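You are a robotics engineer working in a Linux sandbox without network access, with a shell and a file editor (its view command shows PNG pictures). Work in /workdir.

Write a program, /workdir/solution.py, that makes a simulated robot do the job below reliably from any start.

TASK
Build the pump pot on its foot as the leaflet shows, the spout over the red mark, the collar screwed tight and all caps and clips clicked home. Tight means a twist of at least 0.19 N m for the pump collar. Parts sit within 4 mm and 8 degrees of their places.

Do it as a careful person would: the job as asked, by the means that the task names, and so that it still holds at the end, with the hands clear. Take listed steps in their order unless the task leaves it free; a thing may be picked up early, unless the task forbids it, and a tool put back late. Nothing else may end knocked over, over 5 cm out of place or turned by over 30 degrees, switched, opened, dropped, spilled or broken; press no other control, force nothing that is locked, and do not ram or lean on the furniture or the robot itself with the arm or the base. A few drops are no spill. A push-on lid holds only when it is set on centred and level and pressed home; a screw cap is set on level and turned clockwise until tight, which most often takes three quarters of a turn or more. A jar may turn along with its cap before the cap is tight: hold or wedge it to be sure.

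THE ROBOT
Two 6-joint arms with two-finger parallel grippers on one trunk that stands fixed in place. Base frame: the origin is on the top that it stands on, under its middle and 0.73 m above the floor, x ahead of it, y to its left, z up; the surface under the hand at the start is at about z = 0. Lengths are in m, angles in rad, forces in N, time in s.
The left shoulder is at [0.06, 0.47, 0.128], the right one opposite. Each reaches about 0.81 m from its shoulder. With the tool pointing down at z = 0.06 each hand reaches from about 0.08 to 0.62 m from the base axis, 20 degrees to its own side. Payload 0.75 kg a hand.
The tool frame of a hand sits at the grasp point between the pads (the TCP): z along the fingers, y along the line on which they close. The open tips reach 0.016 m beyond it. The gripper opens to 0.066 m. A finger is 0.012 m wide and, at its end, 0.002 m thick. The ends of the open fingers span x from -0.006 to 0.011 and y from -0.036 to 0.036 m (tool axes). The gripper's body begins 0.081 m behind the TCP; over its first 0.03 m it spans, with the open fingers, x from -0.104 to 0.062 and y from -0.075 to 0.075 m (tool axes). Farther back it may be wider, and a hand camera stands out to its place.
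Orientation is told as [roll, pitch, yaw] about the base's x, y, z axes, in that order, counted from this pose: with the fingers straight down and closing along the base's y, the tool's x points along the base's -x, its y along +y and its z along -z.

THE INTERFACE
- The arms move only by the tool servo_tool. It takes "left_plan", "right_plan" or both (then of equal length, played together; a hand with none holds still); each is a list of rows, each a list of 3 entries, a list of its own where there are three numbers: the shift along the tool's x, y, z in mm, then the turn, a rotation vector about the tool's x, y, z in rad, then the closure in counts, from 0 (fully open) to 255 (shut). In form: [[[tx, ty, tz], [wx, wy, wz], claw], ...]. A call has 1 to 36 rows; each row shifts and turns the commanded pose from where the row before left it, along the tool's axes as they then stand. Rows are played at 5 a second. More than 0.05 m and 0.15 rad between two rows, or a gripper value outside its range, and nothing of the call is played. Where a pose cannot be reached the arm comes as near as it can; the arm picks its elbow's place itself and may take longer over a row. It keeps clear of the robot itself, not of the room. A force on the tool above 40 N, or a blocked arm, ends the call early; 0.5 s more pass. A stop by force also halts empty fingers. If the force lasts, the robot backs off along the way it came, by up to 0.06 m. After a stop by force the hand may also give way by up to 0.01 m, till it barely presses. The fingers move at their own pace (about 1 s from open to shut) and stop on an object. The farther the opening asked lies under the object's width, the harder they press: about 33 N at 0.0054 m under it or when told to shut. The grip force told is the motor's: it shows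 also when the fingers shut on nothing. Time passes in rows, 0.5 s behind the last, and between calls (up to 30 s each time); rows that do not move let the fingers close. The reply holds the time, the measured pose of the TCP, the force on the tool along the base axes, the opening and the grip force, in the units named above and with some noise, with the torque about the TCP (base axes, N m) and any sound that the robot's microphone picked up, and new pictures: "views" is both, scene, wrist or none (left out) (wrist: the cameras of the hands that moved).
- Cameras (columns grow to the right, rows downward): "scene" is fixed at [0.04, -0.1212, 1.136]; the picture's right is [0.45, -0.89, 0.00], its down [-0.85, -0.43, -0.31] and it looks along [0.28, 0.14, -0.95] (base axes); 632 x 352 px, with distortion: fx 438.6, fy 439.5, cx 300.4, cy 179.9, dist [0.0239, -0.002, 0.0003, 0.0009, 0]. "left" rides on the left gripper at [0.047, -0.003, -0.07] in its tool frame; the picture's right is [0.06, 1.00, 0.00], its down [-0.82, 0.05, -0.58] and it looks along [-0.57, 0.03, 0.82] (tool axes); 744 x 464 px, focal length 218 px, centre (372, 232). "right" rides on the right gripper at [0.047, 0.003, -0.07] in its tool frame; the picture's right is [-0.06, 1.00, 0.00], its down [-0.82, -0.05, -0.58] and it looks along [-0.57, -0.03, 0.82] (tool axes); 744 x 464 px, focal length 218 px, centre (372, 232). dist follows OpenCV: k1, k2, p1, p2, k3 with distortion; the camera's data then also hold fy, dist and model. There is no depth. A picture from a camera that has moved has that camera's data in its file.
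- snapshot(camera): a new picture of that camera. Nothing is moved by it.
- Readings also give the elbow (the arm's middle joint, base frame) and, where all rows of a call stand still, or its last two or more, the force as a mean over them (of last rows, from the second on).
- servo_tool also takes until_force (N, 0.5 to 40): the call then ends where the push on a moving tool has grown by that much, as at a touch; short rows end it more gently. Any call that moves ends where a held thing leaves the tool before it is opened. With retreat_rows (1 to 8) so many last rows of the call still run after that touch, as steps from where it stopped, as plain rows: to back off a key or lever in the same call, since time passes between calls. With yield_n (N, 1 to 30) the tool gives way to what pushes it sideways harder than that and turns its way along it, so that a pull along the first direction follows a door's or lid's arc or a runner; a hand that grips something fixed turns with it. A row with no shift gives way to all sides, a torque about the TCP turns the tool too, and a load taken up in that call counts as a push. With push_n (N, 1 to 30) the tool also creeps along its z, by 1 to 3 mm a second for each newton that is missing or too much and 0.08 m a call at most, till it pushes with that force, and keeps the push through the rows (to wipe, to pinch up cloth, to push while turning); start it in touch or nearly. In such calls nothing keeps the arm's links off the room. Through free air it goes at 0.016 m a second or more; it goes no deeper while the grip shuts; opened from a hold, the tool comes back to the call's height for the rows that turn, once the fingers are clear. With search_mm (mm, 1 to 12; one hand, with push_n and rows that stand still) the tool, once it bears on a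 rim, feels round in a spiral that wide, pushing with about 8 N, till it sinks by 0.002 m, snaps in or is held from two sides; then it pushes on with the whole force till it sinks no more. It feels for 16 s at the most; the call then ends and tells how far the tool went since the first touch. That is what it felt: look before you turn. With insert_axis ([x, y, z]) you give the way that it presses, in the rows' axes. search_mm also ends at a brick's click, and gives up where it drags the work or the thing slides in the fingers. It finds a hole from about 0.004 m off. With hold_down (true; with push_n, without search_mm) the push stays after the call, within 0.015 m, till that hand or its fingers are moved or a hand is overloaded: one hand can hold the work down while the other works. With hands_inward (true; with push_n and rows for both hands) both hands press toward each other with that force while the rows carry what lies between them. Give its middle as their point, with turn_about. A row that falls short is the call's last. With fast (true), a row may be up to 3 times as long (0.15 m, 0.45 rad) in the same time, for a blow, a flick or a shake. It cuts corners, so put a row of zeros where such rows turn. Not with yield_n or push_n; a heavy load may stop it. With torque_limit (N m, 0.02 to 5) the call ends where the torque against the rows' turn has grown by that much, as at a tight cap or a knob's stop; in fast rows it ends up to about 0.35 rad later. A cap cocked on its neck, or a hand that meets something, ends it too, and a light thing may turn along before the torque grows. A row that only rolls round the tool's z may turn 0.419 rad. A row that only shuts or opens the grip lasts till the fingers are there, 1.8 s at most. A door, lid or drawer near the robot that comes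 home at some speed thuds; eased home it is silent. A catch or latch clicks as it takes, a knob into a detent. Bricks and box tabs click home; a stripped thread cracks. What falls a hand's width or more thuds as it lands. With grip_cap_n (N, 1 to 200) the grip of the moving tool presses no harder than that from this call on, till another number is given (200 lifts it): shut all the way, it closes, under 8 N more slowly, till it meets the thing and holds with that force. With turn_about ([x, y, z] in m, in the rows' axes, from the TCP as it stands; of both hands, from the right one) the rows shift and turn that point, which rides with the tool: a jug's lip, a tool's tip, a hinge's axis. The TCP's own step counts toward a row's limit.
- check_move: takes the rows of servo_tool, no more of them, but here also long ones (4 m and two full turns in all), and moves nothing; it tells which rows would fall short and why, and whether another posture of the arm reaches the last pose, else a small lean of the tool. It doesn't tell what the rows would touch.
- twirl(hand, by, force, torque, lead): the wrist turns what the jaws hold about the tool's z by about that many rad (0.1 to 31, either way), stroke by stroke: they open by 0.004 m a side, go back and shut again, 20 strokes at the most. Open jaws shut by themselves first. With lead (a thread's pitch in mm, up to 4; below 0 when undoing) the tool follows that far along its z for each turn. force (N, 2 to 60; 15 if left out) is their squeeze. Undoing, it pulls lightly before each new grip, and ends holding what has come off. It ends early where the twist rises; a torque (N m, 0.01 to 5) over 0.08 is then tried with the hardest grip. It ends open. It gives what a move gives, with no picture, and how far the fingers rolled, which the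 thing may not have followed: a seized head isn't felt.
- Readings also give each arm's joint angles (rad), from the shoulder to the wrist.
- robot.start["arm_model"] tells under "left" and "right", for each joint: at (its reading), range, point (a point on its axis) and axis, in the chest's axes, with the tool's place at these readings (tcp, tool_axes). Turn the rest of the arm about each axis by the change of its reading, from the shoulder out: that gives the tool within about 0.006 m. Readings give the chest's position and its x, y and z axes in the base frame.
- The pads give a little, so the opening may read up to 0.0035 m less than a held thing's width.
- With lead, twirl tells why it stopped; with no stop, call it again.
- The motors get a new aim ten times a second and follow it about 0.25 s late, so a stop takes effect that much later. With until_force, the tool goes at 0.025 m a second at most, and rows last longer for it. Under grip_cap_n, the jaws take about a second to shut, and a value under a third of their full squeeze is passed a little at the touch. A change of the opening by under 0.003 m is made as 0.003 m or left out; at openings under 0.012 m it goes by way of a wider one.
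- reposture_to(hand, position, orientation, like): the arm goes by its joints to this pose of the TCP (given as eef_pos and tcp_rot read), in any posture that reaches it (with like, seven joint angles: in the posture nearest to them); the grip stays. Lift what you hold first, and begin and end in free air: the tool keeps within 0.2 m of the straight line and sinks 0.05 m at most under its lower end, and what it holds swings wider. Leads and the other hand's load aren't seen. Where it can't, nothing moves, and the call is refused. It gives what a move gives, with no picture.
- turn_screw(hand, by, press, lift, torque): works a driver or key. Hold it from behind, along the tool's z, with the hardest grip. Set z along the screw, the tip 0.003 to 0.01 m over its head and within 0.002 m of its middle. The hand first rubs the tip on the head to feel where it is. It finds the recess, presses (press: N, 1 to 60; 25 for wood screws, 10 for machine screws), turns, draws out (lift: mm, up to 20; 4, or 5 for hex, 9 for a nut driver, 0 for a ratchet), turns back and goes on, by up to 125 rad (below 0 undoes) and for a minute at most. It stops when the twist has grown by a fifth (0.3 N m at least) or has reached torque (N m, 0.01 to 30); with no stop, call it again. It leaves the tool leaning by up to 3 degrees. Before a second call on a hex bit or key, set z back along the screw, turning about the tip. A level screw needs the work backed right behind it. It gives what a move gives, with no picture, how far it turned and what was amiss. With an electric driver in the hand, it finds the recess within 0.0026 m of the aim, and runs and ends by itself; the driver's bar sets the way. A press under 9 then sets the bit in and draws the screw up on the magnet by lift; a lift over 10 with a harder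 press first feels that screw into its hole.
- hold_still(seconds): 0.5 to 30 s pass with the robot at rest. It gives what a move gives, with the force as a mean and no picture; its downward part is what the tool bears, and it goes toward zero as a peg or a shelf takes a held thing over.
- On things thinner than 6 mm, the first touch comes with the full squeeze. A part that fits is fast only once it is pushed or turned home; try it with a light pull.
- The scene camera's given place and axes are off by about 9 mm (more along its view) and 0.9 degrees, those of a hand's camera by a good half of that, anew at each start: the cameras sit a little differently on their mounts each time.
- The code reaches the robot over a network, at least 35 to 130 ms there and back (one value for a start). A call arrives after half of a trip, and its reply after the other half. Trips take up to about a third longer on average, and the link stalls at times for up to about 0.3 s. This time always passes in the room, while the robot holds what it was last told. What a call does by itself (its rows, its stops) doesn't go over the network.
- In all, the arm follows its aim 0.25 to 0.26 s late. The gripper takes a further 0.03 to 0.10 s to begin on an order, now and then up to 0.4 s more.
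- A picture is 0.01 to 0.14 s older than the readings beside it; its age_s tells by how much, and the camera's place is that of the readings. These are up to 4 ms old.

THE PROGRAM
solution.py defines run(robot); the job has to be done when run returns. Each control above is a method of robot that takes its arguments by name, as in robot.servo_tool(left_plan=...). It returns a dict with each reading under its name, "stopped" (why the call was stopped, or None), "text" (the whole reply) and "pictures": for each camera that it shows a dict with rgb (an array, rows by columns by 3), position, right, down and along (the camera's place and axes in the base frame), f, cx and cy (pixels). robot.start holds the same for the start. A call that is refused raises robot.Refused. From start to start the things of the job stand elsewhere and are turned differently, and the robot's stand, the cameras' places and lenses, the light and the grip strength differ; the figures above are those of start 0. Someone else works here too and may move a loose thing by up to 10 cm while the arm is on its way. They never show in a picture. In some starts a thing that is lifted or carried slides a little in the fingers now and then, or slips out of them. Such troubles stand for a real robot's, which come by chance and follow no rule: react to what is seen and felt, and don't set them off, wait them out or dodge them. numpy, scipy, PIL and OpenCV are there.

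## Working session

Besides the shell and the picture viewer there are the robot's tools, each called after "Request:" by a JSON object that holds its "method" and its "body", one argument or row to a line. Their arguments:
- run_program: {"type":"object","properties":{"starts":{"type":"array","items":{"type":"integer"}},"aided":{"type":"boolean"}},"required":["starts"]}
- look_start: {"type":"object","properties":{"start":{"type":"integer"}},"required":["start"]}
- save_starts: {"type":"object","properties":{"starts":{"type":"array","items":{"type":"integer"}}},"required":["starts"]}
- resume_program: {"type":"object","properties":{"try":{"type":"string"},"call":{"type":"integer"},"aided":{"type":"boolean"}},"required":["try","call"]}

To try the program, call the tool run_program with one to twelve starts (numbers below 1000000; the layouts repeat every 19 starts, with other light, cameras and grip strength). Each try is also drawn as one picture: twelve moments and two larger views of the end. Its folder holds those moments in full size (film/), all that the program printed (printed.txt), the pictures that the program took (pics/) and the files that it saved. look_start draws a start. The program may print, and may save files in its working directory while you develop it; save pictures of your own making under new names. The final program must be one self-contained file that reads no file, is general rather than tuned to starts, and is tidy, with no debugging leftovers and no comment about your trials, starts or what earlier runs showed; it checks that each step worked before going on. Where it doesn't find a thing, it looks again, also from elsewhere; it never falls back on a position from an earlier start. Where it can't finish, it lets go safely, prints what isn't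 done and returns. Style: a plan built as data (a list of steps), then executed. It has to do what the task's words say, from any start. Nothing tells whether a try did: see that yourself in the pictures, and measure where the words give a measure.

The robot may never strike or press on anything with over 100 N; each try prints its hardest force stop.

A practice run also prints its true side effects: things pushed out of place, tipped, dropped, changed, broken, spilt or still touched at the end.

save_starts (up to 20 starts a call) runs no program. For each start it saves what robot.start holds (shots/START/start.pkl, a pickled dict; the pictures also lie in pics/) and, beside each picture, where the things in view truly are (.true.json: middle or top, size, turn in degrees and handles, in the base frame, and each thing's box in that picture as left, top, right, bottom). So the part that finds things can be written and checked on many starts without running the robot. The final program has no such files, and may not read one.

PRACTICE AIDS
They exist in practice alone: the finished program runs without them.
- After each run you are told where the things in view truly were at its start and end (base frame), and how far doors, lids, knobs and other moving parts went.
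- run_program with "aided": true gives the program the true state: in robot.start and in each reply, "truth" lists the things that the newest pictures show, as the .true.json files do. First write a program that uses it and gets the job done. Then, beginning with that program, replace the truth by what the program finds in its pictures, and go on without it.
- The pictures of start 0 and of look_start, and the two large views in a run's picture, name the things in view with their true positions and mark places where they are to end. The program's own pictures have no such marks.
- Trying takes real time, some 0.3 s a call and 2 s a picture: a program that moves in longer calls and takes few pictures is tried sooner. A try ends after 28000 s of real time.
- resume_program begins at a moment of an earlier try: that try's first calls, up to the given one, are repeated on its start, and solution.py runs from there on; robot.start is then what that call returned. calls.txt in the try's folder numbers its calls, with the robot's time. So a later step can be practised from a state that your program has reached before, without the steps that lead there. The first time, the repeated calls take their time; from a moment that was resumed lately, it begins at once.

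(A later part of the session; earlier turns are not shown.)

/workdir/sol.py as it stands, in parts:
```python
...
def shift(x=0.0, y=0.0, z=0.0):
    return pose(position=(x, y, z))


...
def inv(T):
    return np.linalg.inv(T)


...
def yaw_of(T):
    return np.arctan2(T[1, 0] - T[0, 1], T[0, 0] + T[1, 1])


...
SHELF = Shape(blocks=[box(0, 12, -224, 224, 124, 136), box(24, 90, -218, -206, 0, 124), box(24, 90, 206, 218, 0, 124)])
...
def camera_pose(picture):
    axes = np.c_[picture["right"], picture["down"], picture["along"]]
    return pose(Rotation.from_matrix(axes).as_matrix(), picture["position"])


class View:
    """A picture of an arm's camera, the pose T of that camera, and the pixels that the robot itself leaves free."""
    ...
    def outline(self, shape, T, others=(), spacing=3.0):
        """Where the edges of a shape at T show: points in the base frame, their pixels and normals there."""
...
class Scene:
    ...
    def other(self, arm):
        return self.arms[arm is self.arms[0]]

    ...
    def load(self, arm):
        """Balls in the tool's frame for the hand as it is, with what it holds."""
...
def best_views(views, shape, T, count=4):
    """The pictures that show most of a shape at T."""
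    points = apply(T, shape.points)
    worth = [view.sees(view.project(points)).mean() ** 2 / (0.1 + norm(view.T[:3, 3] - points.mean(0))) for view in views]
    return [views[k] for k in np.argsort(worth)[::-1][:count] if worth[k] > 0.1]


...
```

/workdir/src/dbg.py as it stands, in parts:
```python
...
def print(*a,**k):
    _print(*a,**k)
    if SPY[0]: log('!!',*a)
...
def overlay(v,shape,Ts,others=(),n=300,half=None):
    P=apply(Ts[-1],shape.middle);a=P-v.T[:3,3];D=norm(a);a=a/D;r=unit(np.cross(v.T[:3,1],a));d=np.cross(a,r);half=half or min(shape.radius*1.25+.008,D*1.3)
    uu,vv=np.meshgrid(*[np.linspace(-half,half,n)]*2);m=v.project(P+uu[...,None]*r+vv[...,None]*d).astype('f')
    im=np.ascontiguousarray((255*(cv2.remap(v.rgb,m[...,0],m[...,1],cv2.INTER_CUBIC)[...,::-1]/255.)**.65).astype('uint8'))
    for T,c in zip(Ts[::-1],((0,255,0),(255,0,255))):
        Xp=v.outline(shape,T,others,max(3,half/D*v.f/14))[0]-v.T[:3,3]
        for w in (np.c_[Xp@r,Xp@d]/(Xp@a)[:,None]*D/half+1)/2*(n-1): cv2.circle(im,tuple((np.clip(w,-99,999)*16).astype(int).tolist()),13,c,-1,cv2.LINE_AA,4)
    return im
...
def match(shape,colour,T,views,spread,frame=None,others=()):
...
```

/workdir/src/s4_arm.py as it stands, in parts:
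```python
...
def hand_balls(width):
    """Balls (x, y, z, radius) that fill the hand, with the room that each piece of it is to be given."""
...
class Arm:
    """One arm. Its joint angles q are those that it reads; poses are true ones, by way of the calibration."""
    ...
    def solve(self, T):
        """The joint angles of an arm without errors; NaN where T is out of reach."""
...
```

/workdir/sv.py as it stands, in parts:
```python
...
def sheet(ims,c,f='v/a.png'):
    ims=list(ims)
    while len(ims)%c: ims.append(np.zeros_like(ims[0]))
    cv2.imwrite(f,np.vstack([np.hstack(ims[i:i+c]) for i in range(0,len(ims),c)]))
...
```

```bash
cd /workdir && cat why.py; cat sv.py; export OMP_NUM_THREADS=1; python why.py 12:handle 6:handle "10:neck seal" 2>&1 | cut -c1-220
```

```text
from sv import *
def advance(job,name):
    sc=job.scene
    for st in PLAN[1:]:
        if st.part==name: return st
        if st.action=='fit': sc.at[st.part]=job.place_of(st);sc.pot.append(st.part)
def why(sc,name,T,rise,room):
    part=PARTS[name]
    for arm in sc.arms:
        G=(T@part.grasps).reshape(-1,4,4);W=np.repeat(part.widths,part.spins);P=np.repeat(part.slants,part.spins)
        st=np.array([G,G@shift(z=-BACK_OFF),shift(z=rise)@G]);q=arm.joints(st);ok=~np.isnan(q).any(-1);res=[]
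        for k in np.nonzero(ok.all(0))[0]:
            m,r=arm.balls(q[:,k],hand_balls(opening_for(W[k],room)));d={'table':(m[:,4:,2]-r[4:]).min()}
            for n,(sh,A) in list(zip(['baseL','baseR','mast','room','leaf'],sc.fixtures()))+[(n,(PARTS[n].shape,T if n==name else A)) for n,A in sc.at.items()]:
                if norm(apply(A,sh.middle)-T[:3,3])<sh.radius+.4: d[n]=(sh.distance(apply(inv(A),m[:,4:].reshape(-1,3))).reshape(3,-1)-r[4:]).min()
            b=min(d,key=d.get);res.append((round(d[b]*1e3,1),b,int(np.degrees(P[k]))))
        print('   ',arm.side,'ik',ok.sum(1),ok.all(0).sum(),sorted(res)[::-1][:5])
if __name__=='__main__':
  ims=[]
  for a in sys.argv[1:]:
    n,name=a.split(':');job,V,tr=loadscene(int(n),True);sc=job.scene;T=sc.at[name];sh=PARTS[name].shape
    ims.append(overlay(best_views(V,sh,T)[0],sh,[T],n=380,half=.2))
    st=advance(job,name);print(n,name,apply(T,sh.middle)*1e3,'z',T[:3,2].round(2).tolist(),'yaw',np.degrees(yaw_of(T)).round(),'shelf',sc.at['shelf'][:2,3]*1e3,'foot',sc.at['foot'][:2,3]*1e3,np.degrees(yaw_of(sc.at['foot'])).round())
    why(sc,name,T,PARTS[name].rise,ROOMY)
    for al in PARTS[name].alike: why(sc,name,T@al,PARTS[name].rise,ROOMY)
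    print('  goal');why(sc,name,shift(z=st.let_go)@job.place_of(st),max(st.lift,st.entry)-st.let_go+HOVER,.008)
  sheet(ims,4)
from sol import *
import glob
class R0:
    def __init__(s,n): s.start=pickle.load(open('shots/%d/start.pkl'%n,'rb'))
def load(n,skip=2):
    S=pickle.load(open(glob.glob('runs/02[78]_start%d/survey.pkl'%n)[0],'rb'));job=Job(R0(n));V=[]
    for d in S['V'][skip:]:
        arm=job.scene.arms[d['side']=='right'];o=job.scene.other(arm);arm.q=d['q'];arm.width=d['width'];o.q=o.home if arm.side=='right' or True else o.q
        balls=[np.column_stack(one.balls(one.q, hand_balls(one.width))) for one in (arm, o)]
        V.append(View(dict(rgb=d['rgb'],f=d['f'],cx=d['centre'][0]+.5,cy=d['centre'][1]+.5),arm,np.vstack([balls[0][:4],balls[1]])))
    for a in job.scene.arms: a.q=a.home.copy();a.aim=a.q.copy()
    return job,V,S['truth']
def sheet(ims,c,f='v/a.png'):
    ims=list(ims)
    while len(ims)%c: ims.append(np.zeros_like(ims[0]))
    cv2.imwrite(f,np.vstack([np.hstack(ims[i:i+c]) for i in range(0,len(ims),c)]))
def loadscene(n,views=False):
    job,V,tr=load(n);at,er,tb=pickle.load(open('v/scene%d.pkl'%n,'rb'));sc=job.scene;sc.at=at;sc.room=[(ROOM,at['shelf']),(LEAFLET,at['shelf'])]
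    for a,e,t in zip(sc.arms,er,tb): a.errors=e;a.table=t
    if views:
        for v in V: v.orient()
    return job,V,tr
12 handle [501.7 133.7  71.4] z [0.0, 0.0, 1.0] yaw 89.0 shelf [523.9  59.9] foot [331.2  72.8] -174.0
    left ik [10 10 10] 10 [(np.float64(-17.3), 'leaf', -14), (np.float64(-19.1), 'leaf', -20), (np.float64(-21.1), 'leaf', -25), (np.float64(-23.5), 'leaf', -29), (np.float64(-26.2), 'leaf', -35)]
    right ik [0 1 0] 0 []
    left ik [11 10 10] 10 [(np.float64(4.9), 'leaf', -14), (np.float64(2.8), 'leaf', -20), (np.float64(0.4), 'leaf', -25), (np.float64(-2.4), 'leaf', -29), (np.float64(-5.5), 'leaf', -35)]
    right ik [0 3 0] 0 []
    left ik [10  9  9] 9 [(np.float64(-41.4), 'leaf', -20), (np.float64(-43.1), 'leaf', -25), (np.float64(-45.1), 'leaf', -29), (np.float64(-47.3), 'leaf', -35), (np.float64(-49.8), 'leaf', -40)]
    right ik [0 0 0] 0 []
  goal
    left ik [10  8  9] 8 [(np.float64(4.1), 'handle', -25), (np.float64(4.1), 'handle', -29), (np.float64(4.1), 'handle', -35), (np.float64(4.1), 'handle', -40), (np.float64(4.1), 'handle', -45)]
    right ik [1 1 0] 0 []
6 handle [500.4  51.8  71.2] z [0.01, -0.0, 1.0] yaw 78.0 shelf [526.9  55.6] foot [323.3  56.3] -91.0
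    left ik [8 7 6] 6 [(np.float64(-30.9), 'leaf', -35), (np.float64(-34.7), 'leaf', -40), (np.float64(-38.6), 'leaf', -45), (np.float64(-42.7), 'leaf', -50), (np.float64(-46.8), 'leaf', -55)]
    right ik [5 6 4] 4 [(np.float64(-14.6), 'leaf', -45), (np.float64(-17.0), 'leaf', -50), (np.float64(-19.7), 'leaf', -55), (np.float64(-22.7), 'leaf', -59)]
    left ik [10 10  9] 9 [(np.float64(0.6), 'leaf', -20), (np.float64(-2.8), 'leaf', -25), (np.float64(-6.5), 'leaf', -29), (np.float64(-10.5), 'leaf', -35), (np.float64(-14.7), 'leaf', -40)]
    right ik [6 7 5] 5 [(np.float64(7.4), 'leaf', -40), (np.float64(4.8), 'leaf', -45), (np.float64(1.9), 'leaf', -50), (np.float64(-1.4), 'leaf', -55), (np.float64(-5.1), 'leaf', -59)]
    left ik [5 4 3] 3 [(np.float64(-61.8), 'leaf', -50), (np.float64(-64.1), 'leaf', -55), (np.float64(-65.6), 'leaf', -59)]
    right ik [4 5 3] 3 [(np.float64(-36.1), 'leaf', -50), (np.float64(-38.2), 'leaf', -55), (np.float64(-40.5), 'leaf', -59)]
  goal
    left ik [10  9 10] 9 [(np.float64(4.1), 'handle', -20), (np.float64(4.1), 'handle', -25), (np.float64(4.1), 'handle', -29), (np.float64(4.1), 'handle', -35), (np.float64(4.1), 'handle', -40)]
    right ik [6 6 5] 5 [(np.float64(4.1), 'handle', -40), (np.float64(4.1), 'handle', -45), (np.float64(4.1), 'handle', -50), (np.float64(4.1), 'handle', -55), (np.float64(4.1), 'handle', -59)]
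10 neck seal [ 121.6 -342.5    4. ] z [0.0, 0.0, 1.0] yaw 0.0 shelf [527.9   4.8] foot [322.    3.3] -89.0
    left ik [0 0 0] 0 []
    right ik [224 224 224] 224 [(np.float64(6.0), 'neck seal', 0), (np.float64(6.0), 'neck seal', 0), (np.float64(6.0), 'neck seal', 0), (np.float64(6.0), 'neck seal', 0), (np.float64(6.0), 'neck seal', 0)]
  goal
    left ik [125  73 109] 73 [(np.float64(2.2), 'neck seal', 0), (np.float64(2.2), 'neck seal', 0), (np.float64(2.2), 'neck seal', 0), (np.float64(2.2), 'neck seal', 0), (np.float64(2.2), 'neck seal', 0)]
    right ik [113  55 101] 55 [(np.float64(2.1), 'neck seal', 14), (np.float64(2.1), 'neck seal', 14), (np.float64(2.1), 'neck seal', 14), (np.float64(2.1), 'neck seal', 14), (np.float64(2.1), 'neck seal', 14)]
```

```bash
cd /workdir && ls -d runs/035_* runs/036_* | tr '\n' ' '; echo; grep -h "next_move handle" runs/03[56]_*/log.txt | cut -c1-150; grep -l "next_move handle" runs/03[56]_*/log.txt | tr '\n' ' '; diff src_bak4/s5_plan.py src/s5_plan.py; grep -v "OK  f0" kinA.txt kinB.txt | cut -c1-200; grep -h " 19 handle" kinA.txt kinB.txt
```

```text
runs/035_start19 runs/035_start21 runs/035_start22 runs/035_start25 runs/035_start26 runs/035_start28 runs/035_start29 runs/035_start30 runs/035_start32 runs/035_start34 runs/035_start35 runs/035_start36 runs/036_start20 runs/036_start23 runs/036_start24 runs/036_start27 runs/036_start31 runs/036_start32 runs/036_start33 runs/036_start36 runs/036_start37 runs/036_start38 runs/036_start45 runs/036_start53 
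[1276 1579] next_move handle left w12 cost 1.7 pitch 30 stop None
[1310 1561] next_move handle left w12 cost 1.6 pitch 20 stop None
[1210 1559] next_move handle left w12 cost 2.0 pitch 35 stop None
[1107 1319] next_move handle left w12 cost 3.2 pitch 30 stop None
[1249 1440] next_move handle left w12 cost 1.8 pitch 20 stop None
[1276 1576] next_move handle left w12 cost 1.6 pitch 20 stop None
[1201 1493] next_move handle left w12 cost 2.4 pitch 30 stop None
[1294 1662] next_move handle left w12 cost 2.4 pitch 45 stop None
[1433 1811] next_move handle left w12 cost 2.2 pitch 45 stop None
[1313 1631] next_move handle left w12 cost 2.1 pitch 40 stop None
[1218 1528] next_move handle left w12 cost 1.5 pitch 25 stop None
[1498 1868] next_move handle right w12 cost 3.9 pitch 50 stop None
[1540 1932] next_move handle right w12 cost 2.7 pitch 50 stop None
[1198 1381] next_move handle left w12 cost 3.8 pitch 40 stop None
[1299 1693] next_move handle right w12 cost 1.8 pitch 35 stop None
[1219 1463] next_move handle left w12 cost 1.6 pitch 30 stop None
[1389 1853] next_move handle left w12 cost 2.2 pitch 45 stop None
runs/035_start19/log.txt runs/035_start21/log.txt runs/035_start22/log.txt runs/035_start25/log.txt runs/035_start26/log.txt runs/035_start28/log.txt runs/035_start29/log.txt runs/035_start30/log.txt runs/035_start34/log.txt runs/035_start35/log.txt runs/036_start20/log.txt runs/036_start27/log.txt runs/036_start31/log.txt runs/036_start37/log.txt runs/036_start38/log.txt runs/036_start53/log.txt 13c13
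< LEAFLET = Shape(blocks=[[(x, y, z) for x, z in ((9, 124), (9, 138), (160, 400), (210, 400), (210, 124)) for y in (-224, 224)]])
---
> LEAFLET = Shape(blocks=[[(x, y, z) for x, z in ((-7, 117), (-7, 140), (150, 400), (210, 400), (210, 117)) for y in (-231, 231)]])
156a157,158
>         if arm.adrift:
>             arm.regain()
kinA.txt:fit handle: no hand can take the handle
kinA.txt:6 19 handle       OK  f1 ['r 4.4 p45', 'watch d218 slant 79'] gap 10 t1166 cpu 1.6
kinB.txt:fit neck seal: no hand can take the neck seal
kinB.txt:10 9 neck seal    OK  f1 ['r 3.1 p15'] gap 17 t451 cpu 14.8
kinB.txt:fit handle: no hand can take the handle
kinB.txt:fit handle: no hand can take the handle
kinB.txt:fit handle: no hand can take the handle
kinB.txt:12 19 handle       OK  f3 ['l 3.0 p15', 'l 1.6 p35', 'watch d210 slant 84'] gap 21 t1273 cpu 5.0
0 19 handle       OK  f0 ['l 1.6 p30', 'watch d227 slant 37'] gap 17 t1193 cpu 1.3
1 19 handle       OK  f0 ['l 1.5 p25', 'watch d228 slant 45'] gap 23 t1162 cpu 1.7
2 19 handle       OK  f0 ['l 1.5 p20', 'watch d235 slant 89'] gap 26 t1320 cpu 0.9
3 19 handle       OK  f0 ['l 2.3 p35', 'watch d220 slant 46'] gap 2 t1244 cpu 1.5
4 19 handle       OK  f0 ['l 3.1 p35', 'watch d236 slant 85'] gap 14 t1249 cpu 0.9
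5 19 handle       OK  f0 ['l 1.8 p35', 'watch d221 slant 46'] gap 24 t1271 cpu 1.7
6 19 handle       OK  f1 ['r 4.4 p45', 'watch d218 slant 79'] gap 10 t1166 cpu 1.6
7 19 handle       OK  f0 ['l 1.6 p20', 'NO WATCH'] gap 22 t1311 cpu 0.7
8 19 handle       OK  f0 ['r 4.9 p45', 'watch d229 slant 86'] gap 14 t1260 cpu 2.3
10 19 handle       OK  f0 ['l 3.0 p35', 'watch d230 slant 86'] gap 23 t1173 cpu 1.1
11 19 handle       OK  f0 ['l 3.3 p45', 'watch d246 slant 83'] gap 23 t1260 cpu 1.7
12 19 handle       OK  f3 ['l 3.0 p15', 'l 1.6 p35', 'watch d210 slant 84'] gap 21 t1273 cpu 5.0
13 19 handle       OK  f0 ['r 1.9 p30', 'watch d242 slant 85'] gap 17 t1274 cpu 0.9
14 19 handle       OK  f0 ['l 2.7 p30', 'watch d242 slant 81'] gap 27 t1350 cpu 1.4
15 19 handle       OK  f0 ['l 2.2 p45', 'watch d238 slant 94'] gap 21 t1341 cpu 1.3
16 19 handle       OK  f0 ['l 2.1 p40', 'watch d208 slant 81'] gap 22 t1223 cpu 1.0
```

```bash
cd /workdir && grep '!!' runs/036_*/log.txt | cut -c1-190 | grep -i "riser\|stopp"; python - <<'E'
import pickle,numpy as np,glob
for f in sorted(glob.glob('/workdir/runs/03[568]_*/ck_0.pkl')):
    S=pickle.load(open(f,'rb'));n=int(f.split('start')[1].split('/')[0]);T=S['at']['shelf']
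    print(n%19,f[14:26],(T[:3,3]*1e3).round(1),np.degrees(np.arctan2(T[1,0],T[0,0])).round(1),(S['at']['foot'][:2,3]*1e3).round(1))
E
```

```text
runs/036_start23/log.txt:[703 964] !! fit riser tube: the fingers do not get round the riser tube
runs/036_start23/log.txt:[732 1015] !! fit riser tube: the right arm was stopped: stopped in row 1 (right hand): the force on the tool passed its limit at 44 N (the readings are from after t
runs/036_start23/log.txt:[759 1046] !! fit riser tube: the fingers do not get round the riser tube
runs/036_start23/log.txt:[765 1055] !! fit riser tube: the right arm did not get where it was sent
runs/036_start23/log.txt:[800 1106] !! fit riser tube: the fingers do not get round the riser tube
runs/036_start23/log.txt:[802 1110] !! GAVE UP 11 fit riser tube
0 035_start19/ [4.714e+02 6.230e+01 3.000e-01] 0.3 [268.3  22.4]
2 035_start21/ [4.74e+02 9.30e+00 3.00e-01] 0.5 [255.9  95.3]
3 035_start22/ [ 5.232e+02  6.010e+01 -4.000e-01] 0.4 [348.1  60.4]
6 035_start25/ [ 5.275e+02  5.570e+01 -3.000e-01] -0.4 [323.3  56. ]
7 035_start26/ [5.238e+02 1.594e+02 2.000e-01] 0.5 [336.7 197.4]
9 035_start28/ [488.3 108.   -0.9] -0.6 [307.7 113.8]
10 035_start29/ [533.4   4.6  -1.1] -0.7 [321.6   3.2]
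11 035_start30/ [526.4 -43.5   0. ] -0.3 [350.5 -28.8]
13 035_start32/ [524.7 -36.5  -0. ] 0.3 [251.3 -60.8]
15 035_start34/ [ 5.261e+02 -4.420e+01 -1.000e-01] -0.2 [271.9 -48.1]
16 035_start35/ [5.285e+02 6.760e+01 4.000e-01] 0.8 [299.   16.7]
17 035_start36/ [525.1  62.2  -0.7] -0.2 [306.6 -57.5]
1 036_start20/ [5.303e+02 6.220e+01 2.000e-01] 0.2 [321.6  67.4]
4 036_start23/ [538.7  63.9   0.7] 0.2 [306.1  57. ]
5 036_start24/ [ 5.245e+02  5.760e+01 -3.000e-01] 0.8 [315.3  25. ]
8 036_start27/ [ 5.351e+02 -3.630e+01 -5.000e-01] 0.3 [355.9 -20.5]
12 036_start31/ [ 5.271e+02  6.360e+01 -2.000e-01] 0.3 [331.9  72.1]
13 036_start32/ [ 5.249e+02 -3.620e+01 -4.000e-01] 0.3 [251.5 -60.8]
14 036_start33/ [5.211e+02 5.420e+01 4.000e-01] -0.0 [329.5  66.4]
17 036_start36/ [ 5.25e+02  6.12e+01 -3.00e-01] -0.1 [306.5 -57.7]
18 036_start37/ [ 5.233e+02 -4.800e+01 -5.000e-01] -0.6 [296.6 -37.5]
0 036_start38/ [4.723e+02 6.140e+01 3.000e-01] 0.4 [268.4  22.3]
7 036_start45/ [5.231e+02 1.591e+02 3.000e-01] 0.2 [336.9 196.8]
15 036_start53/ [ 5.265e+02 -4.650e+01 -2.000e-01] 0.6 [272.4 -48.1]
0 038_start0/c [492.3  60.3  -0.9] 0.4 [268.   22.3]
1 038_start1/c [ 5.30e+02  6.21e+01 -3.00e-01] 0.1 [321.2  67.4]
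14 038_start14/ [526.5  57.6  -0.7] -0.3 [328.7  66.5]
2 038_start2/c [481.1   9.4  -0.7] -0.8 [255.9  95.3]
3 038_start3/c [ 5.231e+02  5.990e+01 -2.000e-01] 0.3 [347.7  60.7]
14 038_start33/ [5.202e+02 5.430e+01 4.000e-01] -0.1 [329.1  66.4]
4 038_start4/c [ 5.242e+02  5.580e+01 -3.000e-01] 0.5 [305.9  56.7]
5 038_start5/c [538.4  59.9  -0. ] -2.3 [315.5  25. ]
6 038_start6/c [529.2  56.1  -0.7] -0.4 [323.   56.1]
7 038_start7/c [5.223e+02 1.597e+02 1.000e-01] 0.1 [336.8 197.2]
8 038_start8/c [535.2 -36.8  -0.7] 0.3 [356.1 -20.6]
9 038_start9/c [487.9  96.7  -1.1] -0.1 [307.6 113.8]
```

```bash
cd /workdir && ls runs/036_start23/pics | head -8; cat runs/036_start23/pics/*right.json | head -30; cat src/s3_see.py; python -c "
import json
print([t for t in json.load(open('shots/4/pics/000_scene.true.json')) if 'leaf' in str(t) or 'shelf' in str(t)] if True else '')" 2>&1 | cut -c1-600
```

```text
000_left.json
000_left.png
000_right.json
000_right.png
000_scene.json
000_scene.png
006_left.json
006_left.png
{"position": [0.3016, -0.0646, 0.2792], "right": [0.0566, 0.9983, -0.0122], "down": [0.8226, -0.0397, 0.5671], "along": [0.5657, -0.0422, -0.8235], "f": 217.9, "cx": 372.0, "cy": 232.0, "age_s": 0.034}{"position": [0.4122, -0.2128, 0.3707], "right": [0.9025, 0.4054, 0.1452], "down": [0.3937, -0.9134, 0.1037], "along": [0.1746, -0.0364, -0.9839], "f": 217.9, "cx": 372.0, "cy": 232.0, "age_s": 0.048}{"position": [0.4032, -0.3268, 0.371], "right": [0.9728, 0.2008, 0.1157], "down": [0.2014, -0.9795, 0.0063], "along": [0.1146, 0.0172, -0.9933], "f": 217.9, "cx": 372.0, "cy": 232.0, "age_s": 0.032}{"position": [0.2731, -0.3934, 0.3622], "right": [0.7731, -0.6343, 0.0027], "down": [-0.6333, -0.7715, 0.0616], "along": [-0.037, -0.0494, -0.9981], "f": 217.9, "cx": 372.0, "cy":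 232.0, "age_s": 0.037}{"position": [0.2699, -0.1324, 0.2786], "right": [0.4863, 0.8701, 0.0805], "down": [0.2773, -0.2411, 0.93], "along": [0.8286, -0.43, -0.3585], "f": 217.9, "cx": 372.0, "cy": 232.0, "age_s": 0.04}{"position": [0.1362, -0.0285, 0.33], "right": [-0.0039, 0.9976, 0.0689], "down": [0.9734, -0.012, 0.2286], "along": [0.2289, 0.068, -0.971], "f": 217.9, "cx": 372.0, "cy": 232.0, "age_s": 0.055}{"position": [0.2058, 0.0068, 0.317], "right": [-0.5125, -0.7688, -0.3825], "down": [-0.8365, 0.5476, 0.0202], "along": [0.194, 0.3303, -0.9237], "f": 217.9, "cx": 372.0, "cy": 232.0, "age_s": 0.042}{"position": [0.35, -0.3469, 0.3849], "right": [-0.7944, -0.5897, 0.1456], "down": [-0.5525, 0.8011, 0.2302], "along": [-0.2524, 0.1024, -0.9622], "f": 217.9, "cx": 372.0, "cy": 232.0, "age_s": 0.053}{"position": [0.2626, -0.4898, 0.3213], "right": [-0.8966, -0.4428, 0.0063], "down": [-0.4423, 0.8961, 0.036], "along": [-0.0216, 0.0295, -0.9993], "f": 217.9, "cx": 372.0, "cy": 232.0, "age_s": 0.026}{"position": [0.3629, -0.5254, 0.3407], "right": [-0.997, 0.0315, -0.0697], "down": [0.0064, 0.9423, 0.3347], "along": [0.0761, 0.3333, -0.9397], "f": 217.9, "cx": 372.0, "cy": 232.0, "age_s": 0.042}{"position": [0.2848, -0.4714, 0.3458], "right": [0.054, 0.998, 0.033], "down": [0.6852, -0.0611, 0.7258], "along": [0.7263, -0.0166, -0.6871], "f": 217.9, "cx": 372.0, "cy": 232.0, "age_s": 0.056}{"position": [0.4626, -0.3418, 0.2761], "right": [-0.0613, 0.844, 0.5328], "down": [0.9545, -0.1065, 0.2785], "along": [0.2918, 0.5257, -0.7991], "f": 217.9, "cx": 372.0, "cy": 232.0, "age_s": 0.041}{"position": [0.3349, -0.1372, 0.2828], "right": [0.3121, 0.9446, -0.1019], "down": [0.6724, -0.1439, 0.726], "along": [0.6712, -0.295, -0.6801], "f": 217.9, "cx": 372.0, "cy": 232.0, "age_s":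 0.035}{"position": [0.4108, -0.2354, 0.3148], "right": [-0.0934, 0.989, 0.1146], "down": [0.8847, 0.0296, 0.4651], "along": [0.4567, 0.1448, -0.8778], "f": 217.9, "cx": 372.0, "cy": 232.0, "age_s": 0.023}{"position": [0.3902, -0.1413, 0.1664], "right": [-0.8648, -0.3988, -0.305], "down": [-0.2806, -0.1198, 0.9524], "along": [-0.4164, 0.9091, -0.0084], "f": 217.9, "cx": 372.0, "cy": 232.0, "age_s": 0.041}{"position": [0.472, -0.2409, 0.3143], "right": [0.1318, -0.9772, -0.1661], "down": [-0.9139, -0.1846, 0.3616], "along": [-0.384, 0.1042, -0.9174], "f": 217.9, "cx": 372.0, "cy": 232.0, "age_s": 0.049}{"position": [0.2454, -0.1366, 0.25], "right": [0.2, 0.9697, -0.1404], "down": [0.4305, 0.0418, 0.9016], "along": [0.8801, -0.2408, -0.4091], "f": 217.9, "cx": 372.0, "cy": 232.0, "age_s": 0.041}{"position": [0.3897, -0.1058, 0.3223], "right": [0.8859, 0.4626, 0.0329], "down": [0.3216, -0.664, 0.675], "along": [0.3342, -0.5875, -0.737], "f": 217.9, "cx": 372.0, "cy": 232.0, "age_s": 0.039}{"position": [0.1995, -0.0158, 0.2537], "right": [0.4291, -0.901, -0.0641], "down": [-0.8068, -0.3503, -0.4757], "along": [0.4061, 0.2558, -0.8773], "f": 217.9, "cx": 372.0, "cy": 232.0, "age_s": 0.028}{"position": [0.4979, -0.3227, 0.1494], "right": [-0.9976, 0.0689, -0.0108], "down": [0.0589, 0.9163, 0.3963], "along": [0.0372, 0.3947, -0.9181], "f": 217.9, "cx": 372.0, "cy": 232.0, "age_s": 0.043}{"position": [0.4946, -0.3313, 0.1187], "right": [-0.997, 0.0756, -0.0177], "down": [0.0635, 0.9252, 0.3743], "along": [0.0446, 0.372, -0.9271], "f": 217.9, "cx": 372.0, "cy": 232.0, "age_s": 0.042}{"position": [0.4925, -0.3385, 0.1377], "right": [-0.9966, 0.0825, -0.0007], "down": [0.0764, 0.927, 0.3673], "along": [0.031, 0.3661, -0.9301], "f": 217.9, "cx": 372.0, "cy": 232.0, "age_s": 0.027}{"position":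 [0.3439, 0.0483, 0.2895], "right": [0.5587, -0.829, -0.0258], "down": [-0.7733, -0.5319, 0.345], "along": [-0.2997, -0.1729, -0.9382], "f": 217.9, "cx": 372.0, "cy": 232.0, "age_s": 0.055}{"position": [0.3201, 0.0471, 0.3235], "right": [0.5656, -0.8213, 0.0733], "down": [-0.7864, -0.5105, 0.3479], "along": [-0.2483, -0.2544, -0.9347], "f": 217.9, "cx": 372.0, "cy": 232.0, "age_s": 0.022}{"position": [0.2849, -0.1219, 0.2146], "right": [-0.9748, 0.1888, 0.1187], "down": [0.1208, -0.0003, 0.9927], "along": [0.1875, 0.982, -0.0224], "f": 217.9, "cx": 372.0, "cy": 232.0, "age_s": 0.037}{"position": [0.1592, 0.0423, 0.2772], "right": [0.2292, 0.8931, 0.3873], "down": [0.4326, -0.4498, 0.7814], "along": [0.872, -0.0116, -0.4894], "f": 217.9, "cx": 372.0, "cy": 232.0, "age_s": 0.029}{"position": [0.4562, -0.3088, 0.2956], "right": [-0.9722, -0.2129, -0.0982], "down": [-0.223, 0.7101, 0.6679], "along": [-0.0724, 0.6712, -0.7377], "f": 217.9, "cx": 372.0, "cy": 232.0, "age_s": 0.048}{"position": [0.3948, -0.0685, 0.2915], "right": [0.4087, -0.7632, 0.5005], "down": [-0.9046, -0.2658, 0.3333], "along": [-0.1213, -0.5889, -0.7991], "f": 217.9, "cx": 372.0, "cy": 232.0, "age_s": 0.044}{"position": [0.2556, -0.1669, 0.2296], "right": [0.3125, 0.9383, 0.1483], "down": [0.3589, -0.2613, 0.8961], "along": [0.8795, -0.2268, -0.4184], "f": 217.9, "cx": 372.0, "cy": 232.0, "age_s": 0.031}{"position": [0.2727, -0.2921, 0.2534], "right": [-0.8553, 0.4347, 0.282], "down": [0.4291, 0.2893, 0.8557], "along": [0.2904, 0.8529, -0.4339], "f": 217.9, "cx": 372.0, "cy": 232.0, "age_s": 0.053}{"position": [0.4576, -0.134, 0.2786], "right": [0.6521, -0.5125, -0.5586], "down": [-0.3017, -0.8514, 0.429], "along": [-0.6956, -0.1113, -0.7099], "f": 217.9, "cx": 372.0, "cy": 232.0, "age_s": 0.033}{"position":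 [0.3328, -0.0965, 0.2075], "right": [-0.1714, 0.9851, 0.0098], "down": [0.9825, 0.1701, 0.0763], "along": [0.0735, 0.0227, -0.9971], "f": 217.9, "cx": 372.0, "cy": 232.0, "age_s": 0.052}{"position": [0.3142, -0.0992, 0.1786], "right": [-0.1369, 0.9905, -0.0101], "down": [0.987, 0.1372, 0.0837], "along": [0.0842, 0.0015, -0.9965], "f": 217.9, "cx": 372.0, "cy": 232.0, "age_s": 0.032}{"position": [0.3017, -0.1024, 0.208], "right": [-0.1553, 0.9878, -0.0131], "down": [0.984, 0.1558, 0.0862], "along": [0.0872, 0.0005, -0.9962], "f": 217.9, "cx": 372.0, "cy": 232.0, "age_s": 0.051}{"position": [0.3029, 0.0536, 0.3544], "right": [0.3419, -0.9378, -0.0595], "down": [-0.9329, -0.3464, 0.0983], "along": [-0.1129, 0.0219, -0.9933], "f": 217.9, "cx": 372.0, "cy": 232.0, "age_s": 0.034}{"position": [0.3064, 0.0515, 0.3275], "right": [0.3553, -0.9327, -0.0615], "down": [-0.9232, -0.3605, 0.1335], "along": [-0.1467, 0.0093, -0.9892], "f": 217.9, "cx": 372.0, "cy": 232.0, "age_s": 0.034}{"position": [0.4847, -0.2375, 0.148], "right": [-0.1424, 0.9486, 0.2825], "down": [0.8812, -0.0085, 0.4728], "along": [0.4509, 0.3162, -0.8347], "f": 217.9, "cx": 372.0, "cy": 232.0, "age_s": 0.041}{"position": [0.4809, -0.2305, 0.1196], "right": [-0.1465, 0.9484, 0.2812], "down": [0.8827, -0.0029, 0.4699], "along": [0.4465, 0.3171, -0.8367], "f": 217.9, "cx": 372.0, "cy": 232.0, "age_s": 0.025}{"position": [0.4446, -0.2345, 0.2973], "right": [-0.8796, 0.4755, 0.0157], "down": [0.4378, 0.7961, 0.4179], "along": [0.1861, 0.3745, -0.9084], "f": 217.9, "cx": 372.0, "cy": 232.0, "age_s": 0.037}{"position": [0.4764, -0.4058, 0.2092], "right": [-0.9924, 0.02, 0.1216], "down": [0.12, 0.3792, 0.9176], "along": [-0.0277, 0.9252, -0.3786], "f": 217.9, "cx": 372.0, "cy": 232.0, "age_s": 0.038}{"position": [0.4862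, -0.2341, 0.1338], "right": [-0.118, 0.9584, 0.2601], "down": [0.9006, -0.007, 0.4346], "along": [0.4184, 0.2855, -0.8622], "f": 217.9, "cx": 372.0, "cy": 232.0, "age_s": 0.036}{"position": [0.4828, -0.2307, 0.1216], "right": [-0.1133, 0.9557, 0.2717], "down": [0.8907, -0.0235, 0.4538], "along": [0.4401, 0.2935, -0.8487], "f": 217.9, "cx": 372.0, "cy": 232.0, "age_s": 0.028}{"position": [0.4742, -0.2359, 0.1271], "right": [-0.159, 0.9469, 0.2793], "down": [0.884, 0.0106, 0.4673], "along": [0.4396, 0.3212, -0.8388], "f": 217.9, "cx": 372.0, "cy": 232.0, "age_s": 0.052}{"position": [0.4743, -0.2339, 0.1006], "right": [-0.1424, 0.9511, 0.2739], "down": [0.8824, -0.0034, 0.4705], "along": [0.4484, 0.3086, -0.8388], "f": 217.9, "cx": 372.0, "cy": 232.0, "age_s": 0.037}{"position": [0.3982, -0.2949, 0.2948], "right": [-0.9644, 0.2187, -0.1488], "down": [0.0637, 0.7381, 0.6717], "along": [0.2568, 0.6383, -0.7256], "f": 217.9, "cx": 372.0, "cy": 232.0, "age_s": 0.033}{"position": [0.2908, -0.1151, 0.249], "right": [0.6998, 0.6528, 0.29], "down": [0.1781, -0.5526, 0.8142], "along": [0.6917, -0.5181, -0.503], "f": 217.9, "cx": 372.0, "cy": 232.0, "age_s": 0.049}{"position": [0.5566, -0.2767, 0.2953], "right": [0.4342, -0.7759, -0.4577], "down": [-0.6493, -0.6218, 0.4379], "along": [-0.6243, 0.107, -0.7738], "f": 217.9, "cx": 372.0, "cy": 232.0, "age_s": 0.049}{"position": [0.4898, -0.2292, 0.1538], "right": [-0.1088, 0.9516, 0.2876], "down": [0.8938, -0.033, 0.4473], "along": [0.4351, 0.3056, -0.8469], "f": 217.9, "cx": 372.0, "cy": 232.0, "age_s": 0.033}{"position": [0.4877, -0.2318, 0.1231], "right": [-0.1322, 0.9512, 0.2788], "down": [0.88, -0.0169, 0.4748], "along": [0.4563, 0.3081, -0.8348], "f": 217.9, "cx": 372.0, "cy": 232.0, "age_s": 0.053}

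# ---------------------------------------------------------------- pictures

SWELL = 0.5     # pixels
SPHERE = unit(np.array([p for p in np.ndindex(3, 3, 3) if p != (1, 1, 1)]) - 1.0)


def fingertips(width):
    """The front half of the two fingers, in the tool's frame."""
    half = width * 500
    return Shape(blocks=[[(x, side * half, 16) for x in (-2.1, 8.3)]
                         + [(x, side * (half + y), -32) for x in (-16.6, 17.9) for y in (3.4, 21)] for side in (-1, 1)])


def finger_backs(width):
    half = width * 500
    return Shape(blocks=[[(x, side * (half + y), z) for z, xs, ys in ((-30, (-17, 18), (2.5, 22)),
                                                                      (-52, (-28, 29), (4.5, 29)),
                                                                      (-62, (-28, 29), (5, 29)))
                          for x in xs for y in ys] for side in (-1, 1)])


def camera_pose(picture):
    axes = np.c_[picture["right"], picture["down"], picture["along"]]
    return pose(Rotation.from_matrix(axes).as_matrix(), picture["position"])


class View:
    """A picture of an arm's camera, the pose T of that camera, and the pixels that the robot itself leaves free."""

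    def __init__(self, picture, arm, balls):
        self.rgb, self.f = picture["rgb"], picture["f"]
        self.centre = np.array([picture["cx"], picture["cy"]]) - 0.5
        self.arm, self.q, self.width, self.balls = arm, arm.q, arm.width, balls
        self.shades = None
        self.orient()

    def orient(self):
        """Places the camera by the arm's calibration as it now stands."""
        self.tool = self.arm.tool(self.q)
        self.T = self.tool @ self.arm.lens()
        self.own = [(fingertips(self.width + 0.001), self.tool)]
        self.free = np.pad(np.ones_like(self.rgb[8:, 8:, 0]), 4)
        for corners in finger_backs(self.width).blocks:
            self.mask(apply(self.tool, corners))
        for *middle, radius in self.balls:
            self.mask(middle + SPHERE * radius)

    def pixels(self, local):
        return local[..., :2] / np.maximum(local[..., 2:], 1e-3) * self.f + self.centre

    def project(self, points):
        return self.pixels(apply(inv(self.T), points))

    def mask(self, points):
        """Takes the convex hull of the points out of the free pixels."""
        local = apply(inv(self.T), points)
        if (local[:, 2] > 0.004).sum() > 2:
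            corners = np.clip(self.pixels(local[local[:, 2] > 0.004]), -3e4, 3e4).astype(np.int32)
            cv2.fillConvexPoly(self.free, cv2.convexHull(corners), 0)

    def without(self, things):
        """The same view with the pixels of these things taken out."""
        view = copy(self)
        view.free = np.ones_like(self.free)
        for shape, T in things:
            for piece in shape.pieces:
                view.mask(apply(T, piece))
        view.free = self.free & cv2.erode(view.free, np.ones((5, 5), np.uint8))
        return view

    def pick(self, image, uv):
        rows, columns = self.free.shape
        return image[np.clip(uv[..., 1] + 0.5, 0, rows - 1).astype(int), np.clip(uv[..., 0] + 0.5, 0, columns - 1).astype(int)]

    def sees(self, uv):
        return self.pick(self.free, uv) > 0

    def outline(self, shape, T, others=(), spacing=3.0):
        """Where the edges of a shape at T show: points in the base frame, their pixels and normals there."""
        M = inv(self.T) @ T
        eye = inv(M)[:3, 3]
        step = spacing * max(norm(eye - shape.middle), 0.06) / self.f
        points, tangents, normals, rim = shape.edges(eye, step)
        local = apply(M, points)
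        uv = self.pixels(local)
        keep = (local[:, 2] > 0.01) & self.sees(uv)
        middle = apply(T, shape.middle) - self.T[:3, 3]
        for other, at in list(others) + self.own:
            there = apply(at, other.middle) - self.T[:3, 3]
            nearest = middle * np.clip(there @ middle / (middle @ middle), 0, 1)
            if keep.any() and norm(there - nearest) < other.radius + shape.radius:
                into = inv(at) @ T
                keep[keep] = ~other.hides(apply(into, eye), apply(into, points[keep] + normals[keep] * 5e-4))
        points, tangents, normals, rim, local, uv = (a[keep] for a in (points, tangents, normals, rim, local, uv))
        across_edge = unit(self.pixels(local + tangents @ M[:3, :3].T * 1e-4) - uv)[:, ::-1] * [1, -1]
        outward = self.pixels(local + normals @ M[:3, :3].T * 1e-4) - uv
        across_edge *= np.where((outward * across_edge).sum(1) < 0, -1, 1)[:, None]
        return apply(T, points), uv, across_edge, rim

    def sample(self, image, uv):
        flat = uv.reshape(len(uv), -1, 2).astype(np.float32)
        values = cv2.remap(image, flat, None, cv2.INTER_CUBIC, borderMode=cv2.BORDER_REPLICATE)
        return values.reshape(uv.shape[:-1] + image.shape[2:])

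    def steps(self, uv, normals, reach):
        """The steps in colour along each normal, every half pixel out to the reach: offsets and strengths."""
        d = np.arange(-reach - 1.25, reach + 1.3, 0.5)
        beside = np.array([-1.3, 0, 1.3])[:, None] * (normals[:, ::-1] * [1, -1])[:, None, None]
        colours = self.sample(self.rgb.astype(np.float32),
                              uv[:, None, None] + d[:, None, None] * normals[:, None, None] + beside).mean(2)
        rise = norm(colours[:, 3:] - colours[:, :-3])
        before, here, after = rise[:, :-2], rise[:, 1:-1], rise[:, 2:]
        peak = (here > before) & (here >= after)
        offsets = d[1:-4] + 0.75 + 0.25 * peak * (before - after) / np.minimum(before - 2 * here + after, -1e-6)
        contrast = here / (6 + 0.1 * colours.mean(2)[:, 2:-3])
        return offsets, peak * contrast ** 2 / (1 + contrast ** 2)

    def gradients(self, points, normals):
        """How many pixels each edge point moves along its normal for a shift of 1 m along each base axis."""
        local = apply(inv(self.T), points)
        slope = np.c_[normals, -(normals * local[:, :2]).sum(1) / local[:, 2]] * self.f / local[:, 2:]
        return slope @ self.T[:3, :3].T


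def nearest_steps(offsets, strengths, blur):
    """For every place along each normal: the step that draws an edge there most, and its strength."""
    count = offsets.shape[1]
    best, drawn, strength = np.zeros(offsets.shape), offsets.copy(), np.zeros(offsets.shape)
    for k in range(-min(int(5 * blur), count - 1), min(int(5 * blur), count - 1) + 1):
        here, there = np.s_[:, max(-k, 0):count - max(k, 0)], np.s_[:, max(k, 0):count + min(k, 0)]
        pull = strengths[there] * np.exp(-0.5 * (k / 2 / blur) ** 2)
        wins = pull > best[here]
        for table, value in ((best, pull), (drawn, offsets[there]), (strength, strengths[there])):
            np.copyto(table[here], value, where=wins)
    return drawn, strength


@dataclass
class Fit:
    T: np.ndarray
    match: float = 0.0      # the share of the edges that the pictures bear out
    count: int = 0          # how many edge points were in view
    swell: float = 0.0      # by how many pixels the outline shows wider than the shape's
    colour: float = 0.0     # the share of them that have the part's colour

    @property
    def quality(self):
        return self.match * self.colour


QUALITY = attrgetter("quality")


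def fit(shape, T, views, spread, frame=None, others=()):
    """Moves a shape from T till its edges lie on those of the pictures.

    The spread says how far it may be off: three turns and three shifts in the given frame, or in the base's axes
    about its middle. Many guesses are drawn to the edges together, and the best one is kept. The outline may also
    swell a little, as blur makes it, so that the size that a thing shows in does not count for too much.
    """
    frame = pose(position=apply(T, shape.middle)) if frame is None else frame
    spread, state, result = np.r_[spread, SWELL], np.zeros(7), Fit(T)
    for guesses, scatter, farthest in ((150, 1.0, 36), (40, 0.3, 10), (1, 0.0, 4), (1, 0.0, 3)):
        moved, swell = frame @ twist((state * spread)[:6]), state[6] * SWELL
        seen = [(view, *view.outline(shape, moved @ inv(frame) @ T, others, 4.5 if guesses > 1 else 3.0))
                for view in views]
        seen = [(view, points, uv + swell * rim[:, None] * normals, normals, rim)
                for view, points, uv, normals, rim in seen if len(points) > 3]
        if not seen:
            return Fit(T)
        slopes = np.vstack([view.gradients(points, normals) for view, points, _, normals, _ in seen]) @ frame[:3, :3]
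        levers = (np.vstack([entry[1] for entry in seen]) - moved[:3, 3]) @ frame[:3, :3]
        J = np.c_[np.cross(levers, slopes), slopes, np.concatenate([entry[4] for entry in seen])] * spread
        reach = int(np.clip(2.5 * scatter * np.percentile(norm(J), 90) + 3, 3, farthest))
        offsets, strengths = map(np.vstack, zip(*(view.steps(uv, n, reach) for view, _, uv, n, _ in seen)))
        trust = min(1.0, 60 / len(J))
        tried = RANDOM.normal(0, scatter, (guesses, 7))
        tried[0] = 0
        products, rows = (J[:, :, None] * J[:, None]).reshape(-1, 49), np.arange(len(J))
        for blur in (min(reach / 4, 4.0), min(reach / 5, 2.2), 1.2 if guesses > 1 else 0.8):
            drawn, strength = nearest_steps(offsets, strengths, blur)
            for _ in range(3):
                at = tried @ J.T
                column = np.clip(2 * (at + reach) + 0.5, 0, 4 * reach).astype(int)
                miss = drawn[rows, column] - at
                weight = strength[rows, column] * np.exp(-0.5 * (miss / blur) ** 2)
                score = weight.sum(1) * trust - 0.5 * ((state + tried) ** 2).sum(1)
                gain = trust * 2 / blur ** 2
                tried = tried + np.linalg.solve((weight @ products).reshape(-1, 7, 7) * gain + np.eye(7),
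                                                ((weight * miss) @ J * gain - state - tried)[..., None])[..., 0]
        state = state + tried[score.argmax()]
        result = Fit(frame @ twist((state * spread)[:6]) @ inv(frame) @ T, weight[score.argmax()].mean(), len(J),
                     state[6] * SWELL)
    return result
[]
```

```bash
cd /workdir && cat > t40.py <<'E'
from sv import *
import json
def runviews(run,count=20):
    S=pickle.load(open(run+'/ck_0.pkl','rb'));arms=[]
    for d in S['arms']: a=Arm.__new__(Arm);a.__dict__.update(d);arms.append(a)
    sc=Scene(arms);sc.at=S['at'];V=[]
    for f in sorted(glob.glob(run+'/pics/*.json')):
        k=int(os.path.basename(f).split('_')[0]);side=f.split('_')[-1][:-5]
        if k==0 or k>S['n'] or side=='scene': continue
        d=json.load(open(f));d['rgb']=cv2.imread(f[:-4]+'png')[...,::-1].copy();arm=arms[side=='right'];o=sc.other(arm)
        arm.q=arm.solve(camera_pose(d)@inv(arm.mount));o.q=o.home
        balls=[np.column_stack(one.balls(one.q, hand_balls(one.width))) for one in (arm, o)]
        V.append(View(d,arm,np.vstack([balls[0][:4],balls[1]])))
    return sc,V
if __name__=='__main__':
    ims=[]
    for r in sys.argv[1:]:
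        sc,V=runviews('runs/'+r);T=sc.at['shelf'];B=best_views(V,SHELF,T,6);print(r,len(V),T[:3,3]*1e3,len(B))
        for dx in np.arange(-.028,.0101,.004):
            f=match(SHELF,'wood',shift(x=dx)@T,B,[.002,.002,.01,.001,.003,.0005])
            print('   %.0f -> %s yaw %.1f m%.2f c%.2f q%.3f'%(dx*1e3,f.T[:3,3]*1e3,np.degrees(yaw_of(f.T)),f.match,f.colour,f.quality))
        ims+=[overlay(v,SHELF,[T],n=450) for v in B[:3]]
    sheet(ims,3)
E
export OMP_NUM_THREADS=1; python t40.py 036_start23 038_start0; python - <<'E'
import json
d=json.load(open('/workdir/shots/4/pics/000_scene.true.json'));d=d if isinstance(d,list) else d.get('things',d)
print([t['name'] for t in d])
E
```

```text
036_start23 15 [538.7  63.9   0.7] 6
   -28 -> [510.9  61.    1. ] yaw 0.2 m0.24 c0.41 q0.097
   -24 -> [514.7  60.7   0.3] yaw -0.1 m0.24 c0.49 q0.117
   -20 -> [519.6  59.6   1.7] yaw 0.2 m0.34 c0.61 q0.204
   -16 -> [524.7  60.    1.1] yaw 0.2 m0.44 c0.65 q0.286
   -12 -> [526.1  60.1   0.5] yaw -0.1 m0.44 c0.65 q0.284
   -8 -> [529.3  61.5   0.5] yaw 0.3 m0.34 c0.63 q0.215
   -4 -> [536.5  63.5   2.3] yaw 0.3 m0.40 c0.49 q0.193
   0 -> [537.7  63.6   1.6] yaw 0.4 m0.37 c0.47 q0.173
   4 -> [544.7  58.7   0.6] yaw -0.3 m0.40 c0.38 q0.151
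   8 -> [545.6  58.9   0.5] yaw -0.2 m0.39 c0.36 q0.141
038_start0 16 [492.3  60.3  -0.9] 6
   -28 -> [464.1  63.8  -1.1] yaw 0.3 m0.32 c0.44 q0.142
   -24 -> [468.8  58.   -1.7] yaw 0.2 m0.33 c0.53 q0.176
   -20 -> [474.1  60.9   0. ] yaw 0.6 m0.45 c0.64 q0.289
   -16 -> [477.7  61.9  -0.9] yaw 0.5 m0.44 c0.62 q0.276
   -12 -> [480.2  61.9  -1.8] yaw 0.5 m0.54 c0.64 q0.341
   -8 -> [484.8  61.4  -0.7] yaw 0.3 m0.40 c0.62 q0.248
   -4 -> [488.7  60.8   0.1] yaw 0.2 m0.42 c0.54 q0.228
   0 -> [493.   60.2  -1.2] yaw 0.3 m0.48 c0.48 q0.226
   4 -> [497.3  60.   -2. ] yaw 0.3 m0.47 c0.39 q0.185
   8 -> [497.9  60.   -2.3] yaw 0.3 m0.48 c0.38 q0.182
['turntable foot', 'ball ring', 'bottom pan', 'liner seat', 'wide glass liner', 'trim band', 'neck seal', 'riser tube', 'pump bellows', 'pump spring', 'push plate', 'pivot cap', 'steel jacket', 'pot shoulder', 'pouring spout', 'pump collar']
```

```bash
cd /workdir && cat > t41.py <<'E'
from t40 import *
ims=[]
for r,x in (('036_start23',.525),('038_start0',.4802)):
    sc,V=runviews('runs/'+r);T=sc.at['shelf'].copy();T[0,3]=x;T[1,3]=.061;T[2,3]=0
    for v in best_views(V,SHELF,T,2):
        im=np.ascontiguousarray(v.rgb[...,::-1]);im=cv2.resize(im,None,fx=2,fy=2,interpolation=cv2.INTER_CUBIC)
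        uv=v.outline(SHELF,T,spacing=9)[1]
        for p in uv: cv2.circle(im,tuple((p*2+.5).round().astype(int).tolist()),1,(0,255,0),-1)
        c=(uv.mean(0)*2).astype(int);x0=np.clip(c[0]-370,0,1488-740);y0=np.clip(c[1]-260,0,928-520);ims.append(im[y0:y0+520,x0:x0+740])
sheet(ims,2)
E
python t41.py
```

```text
(no output)
```

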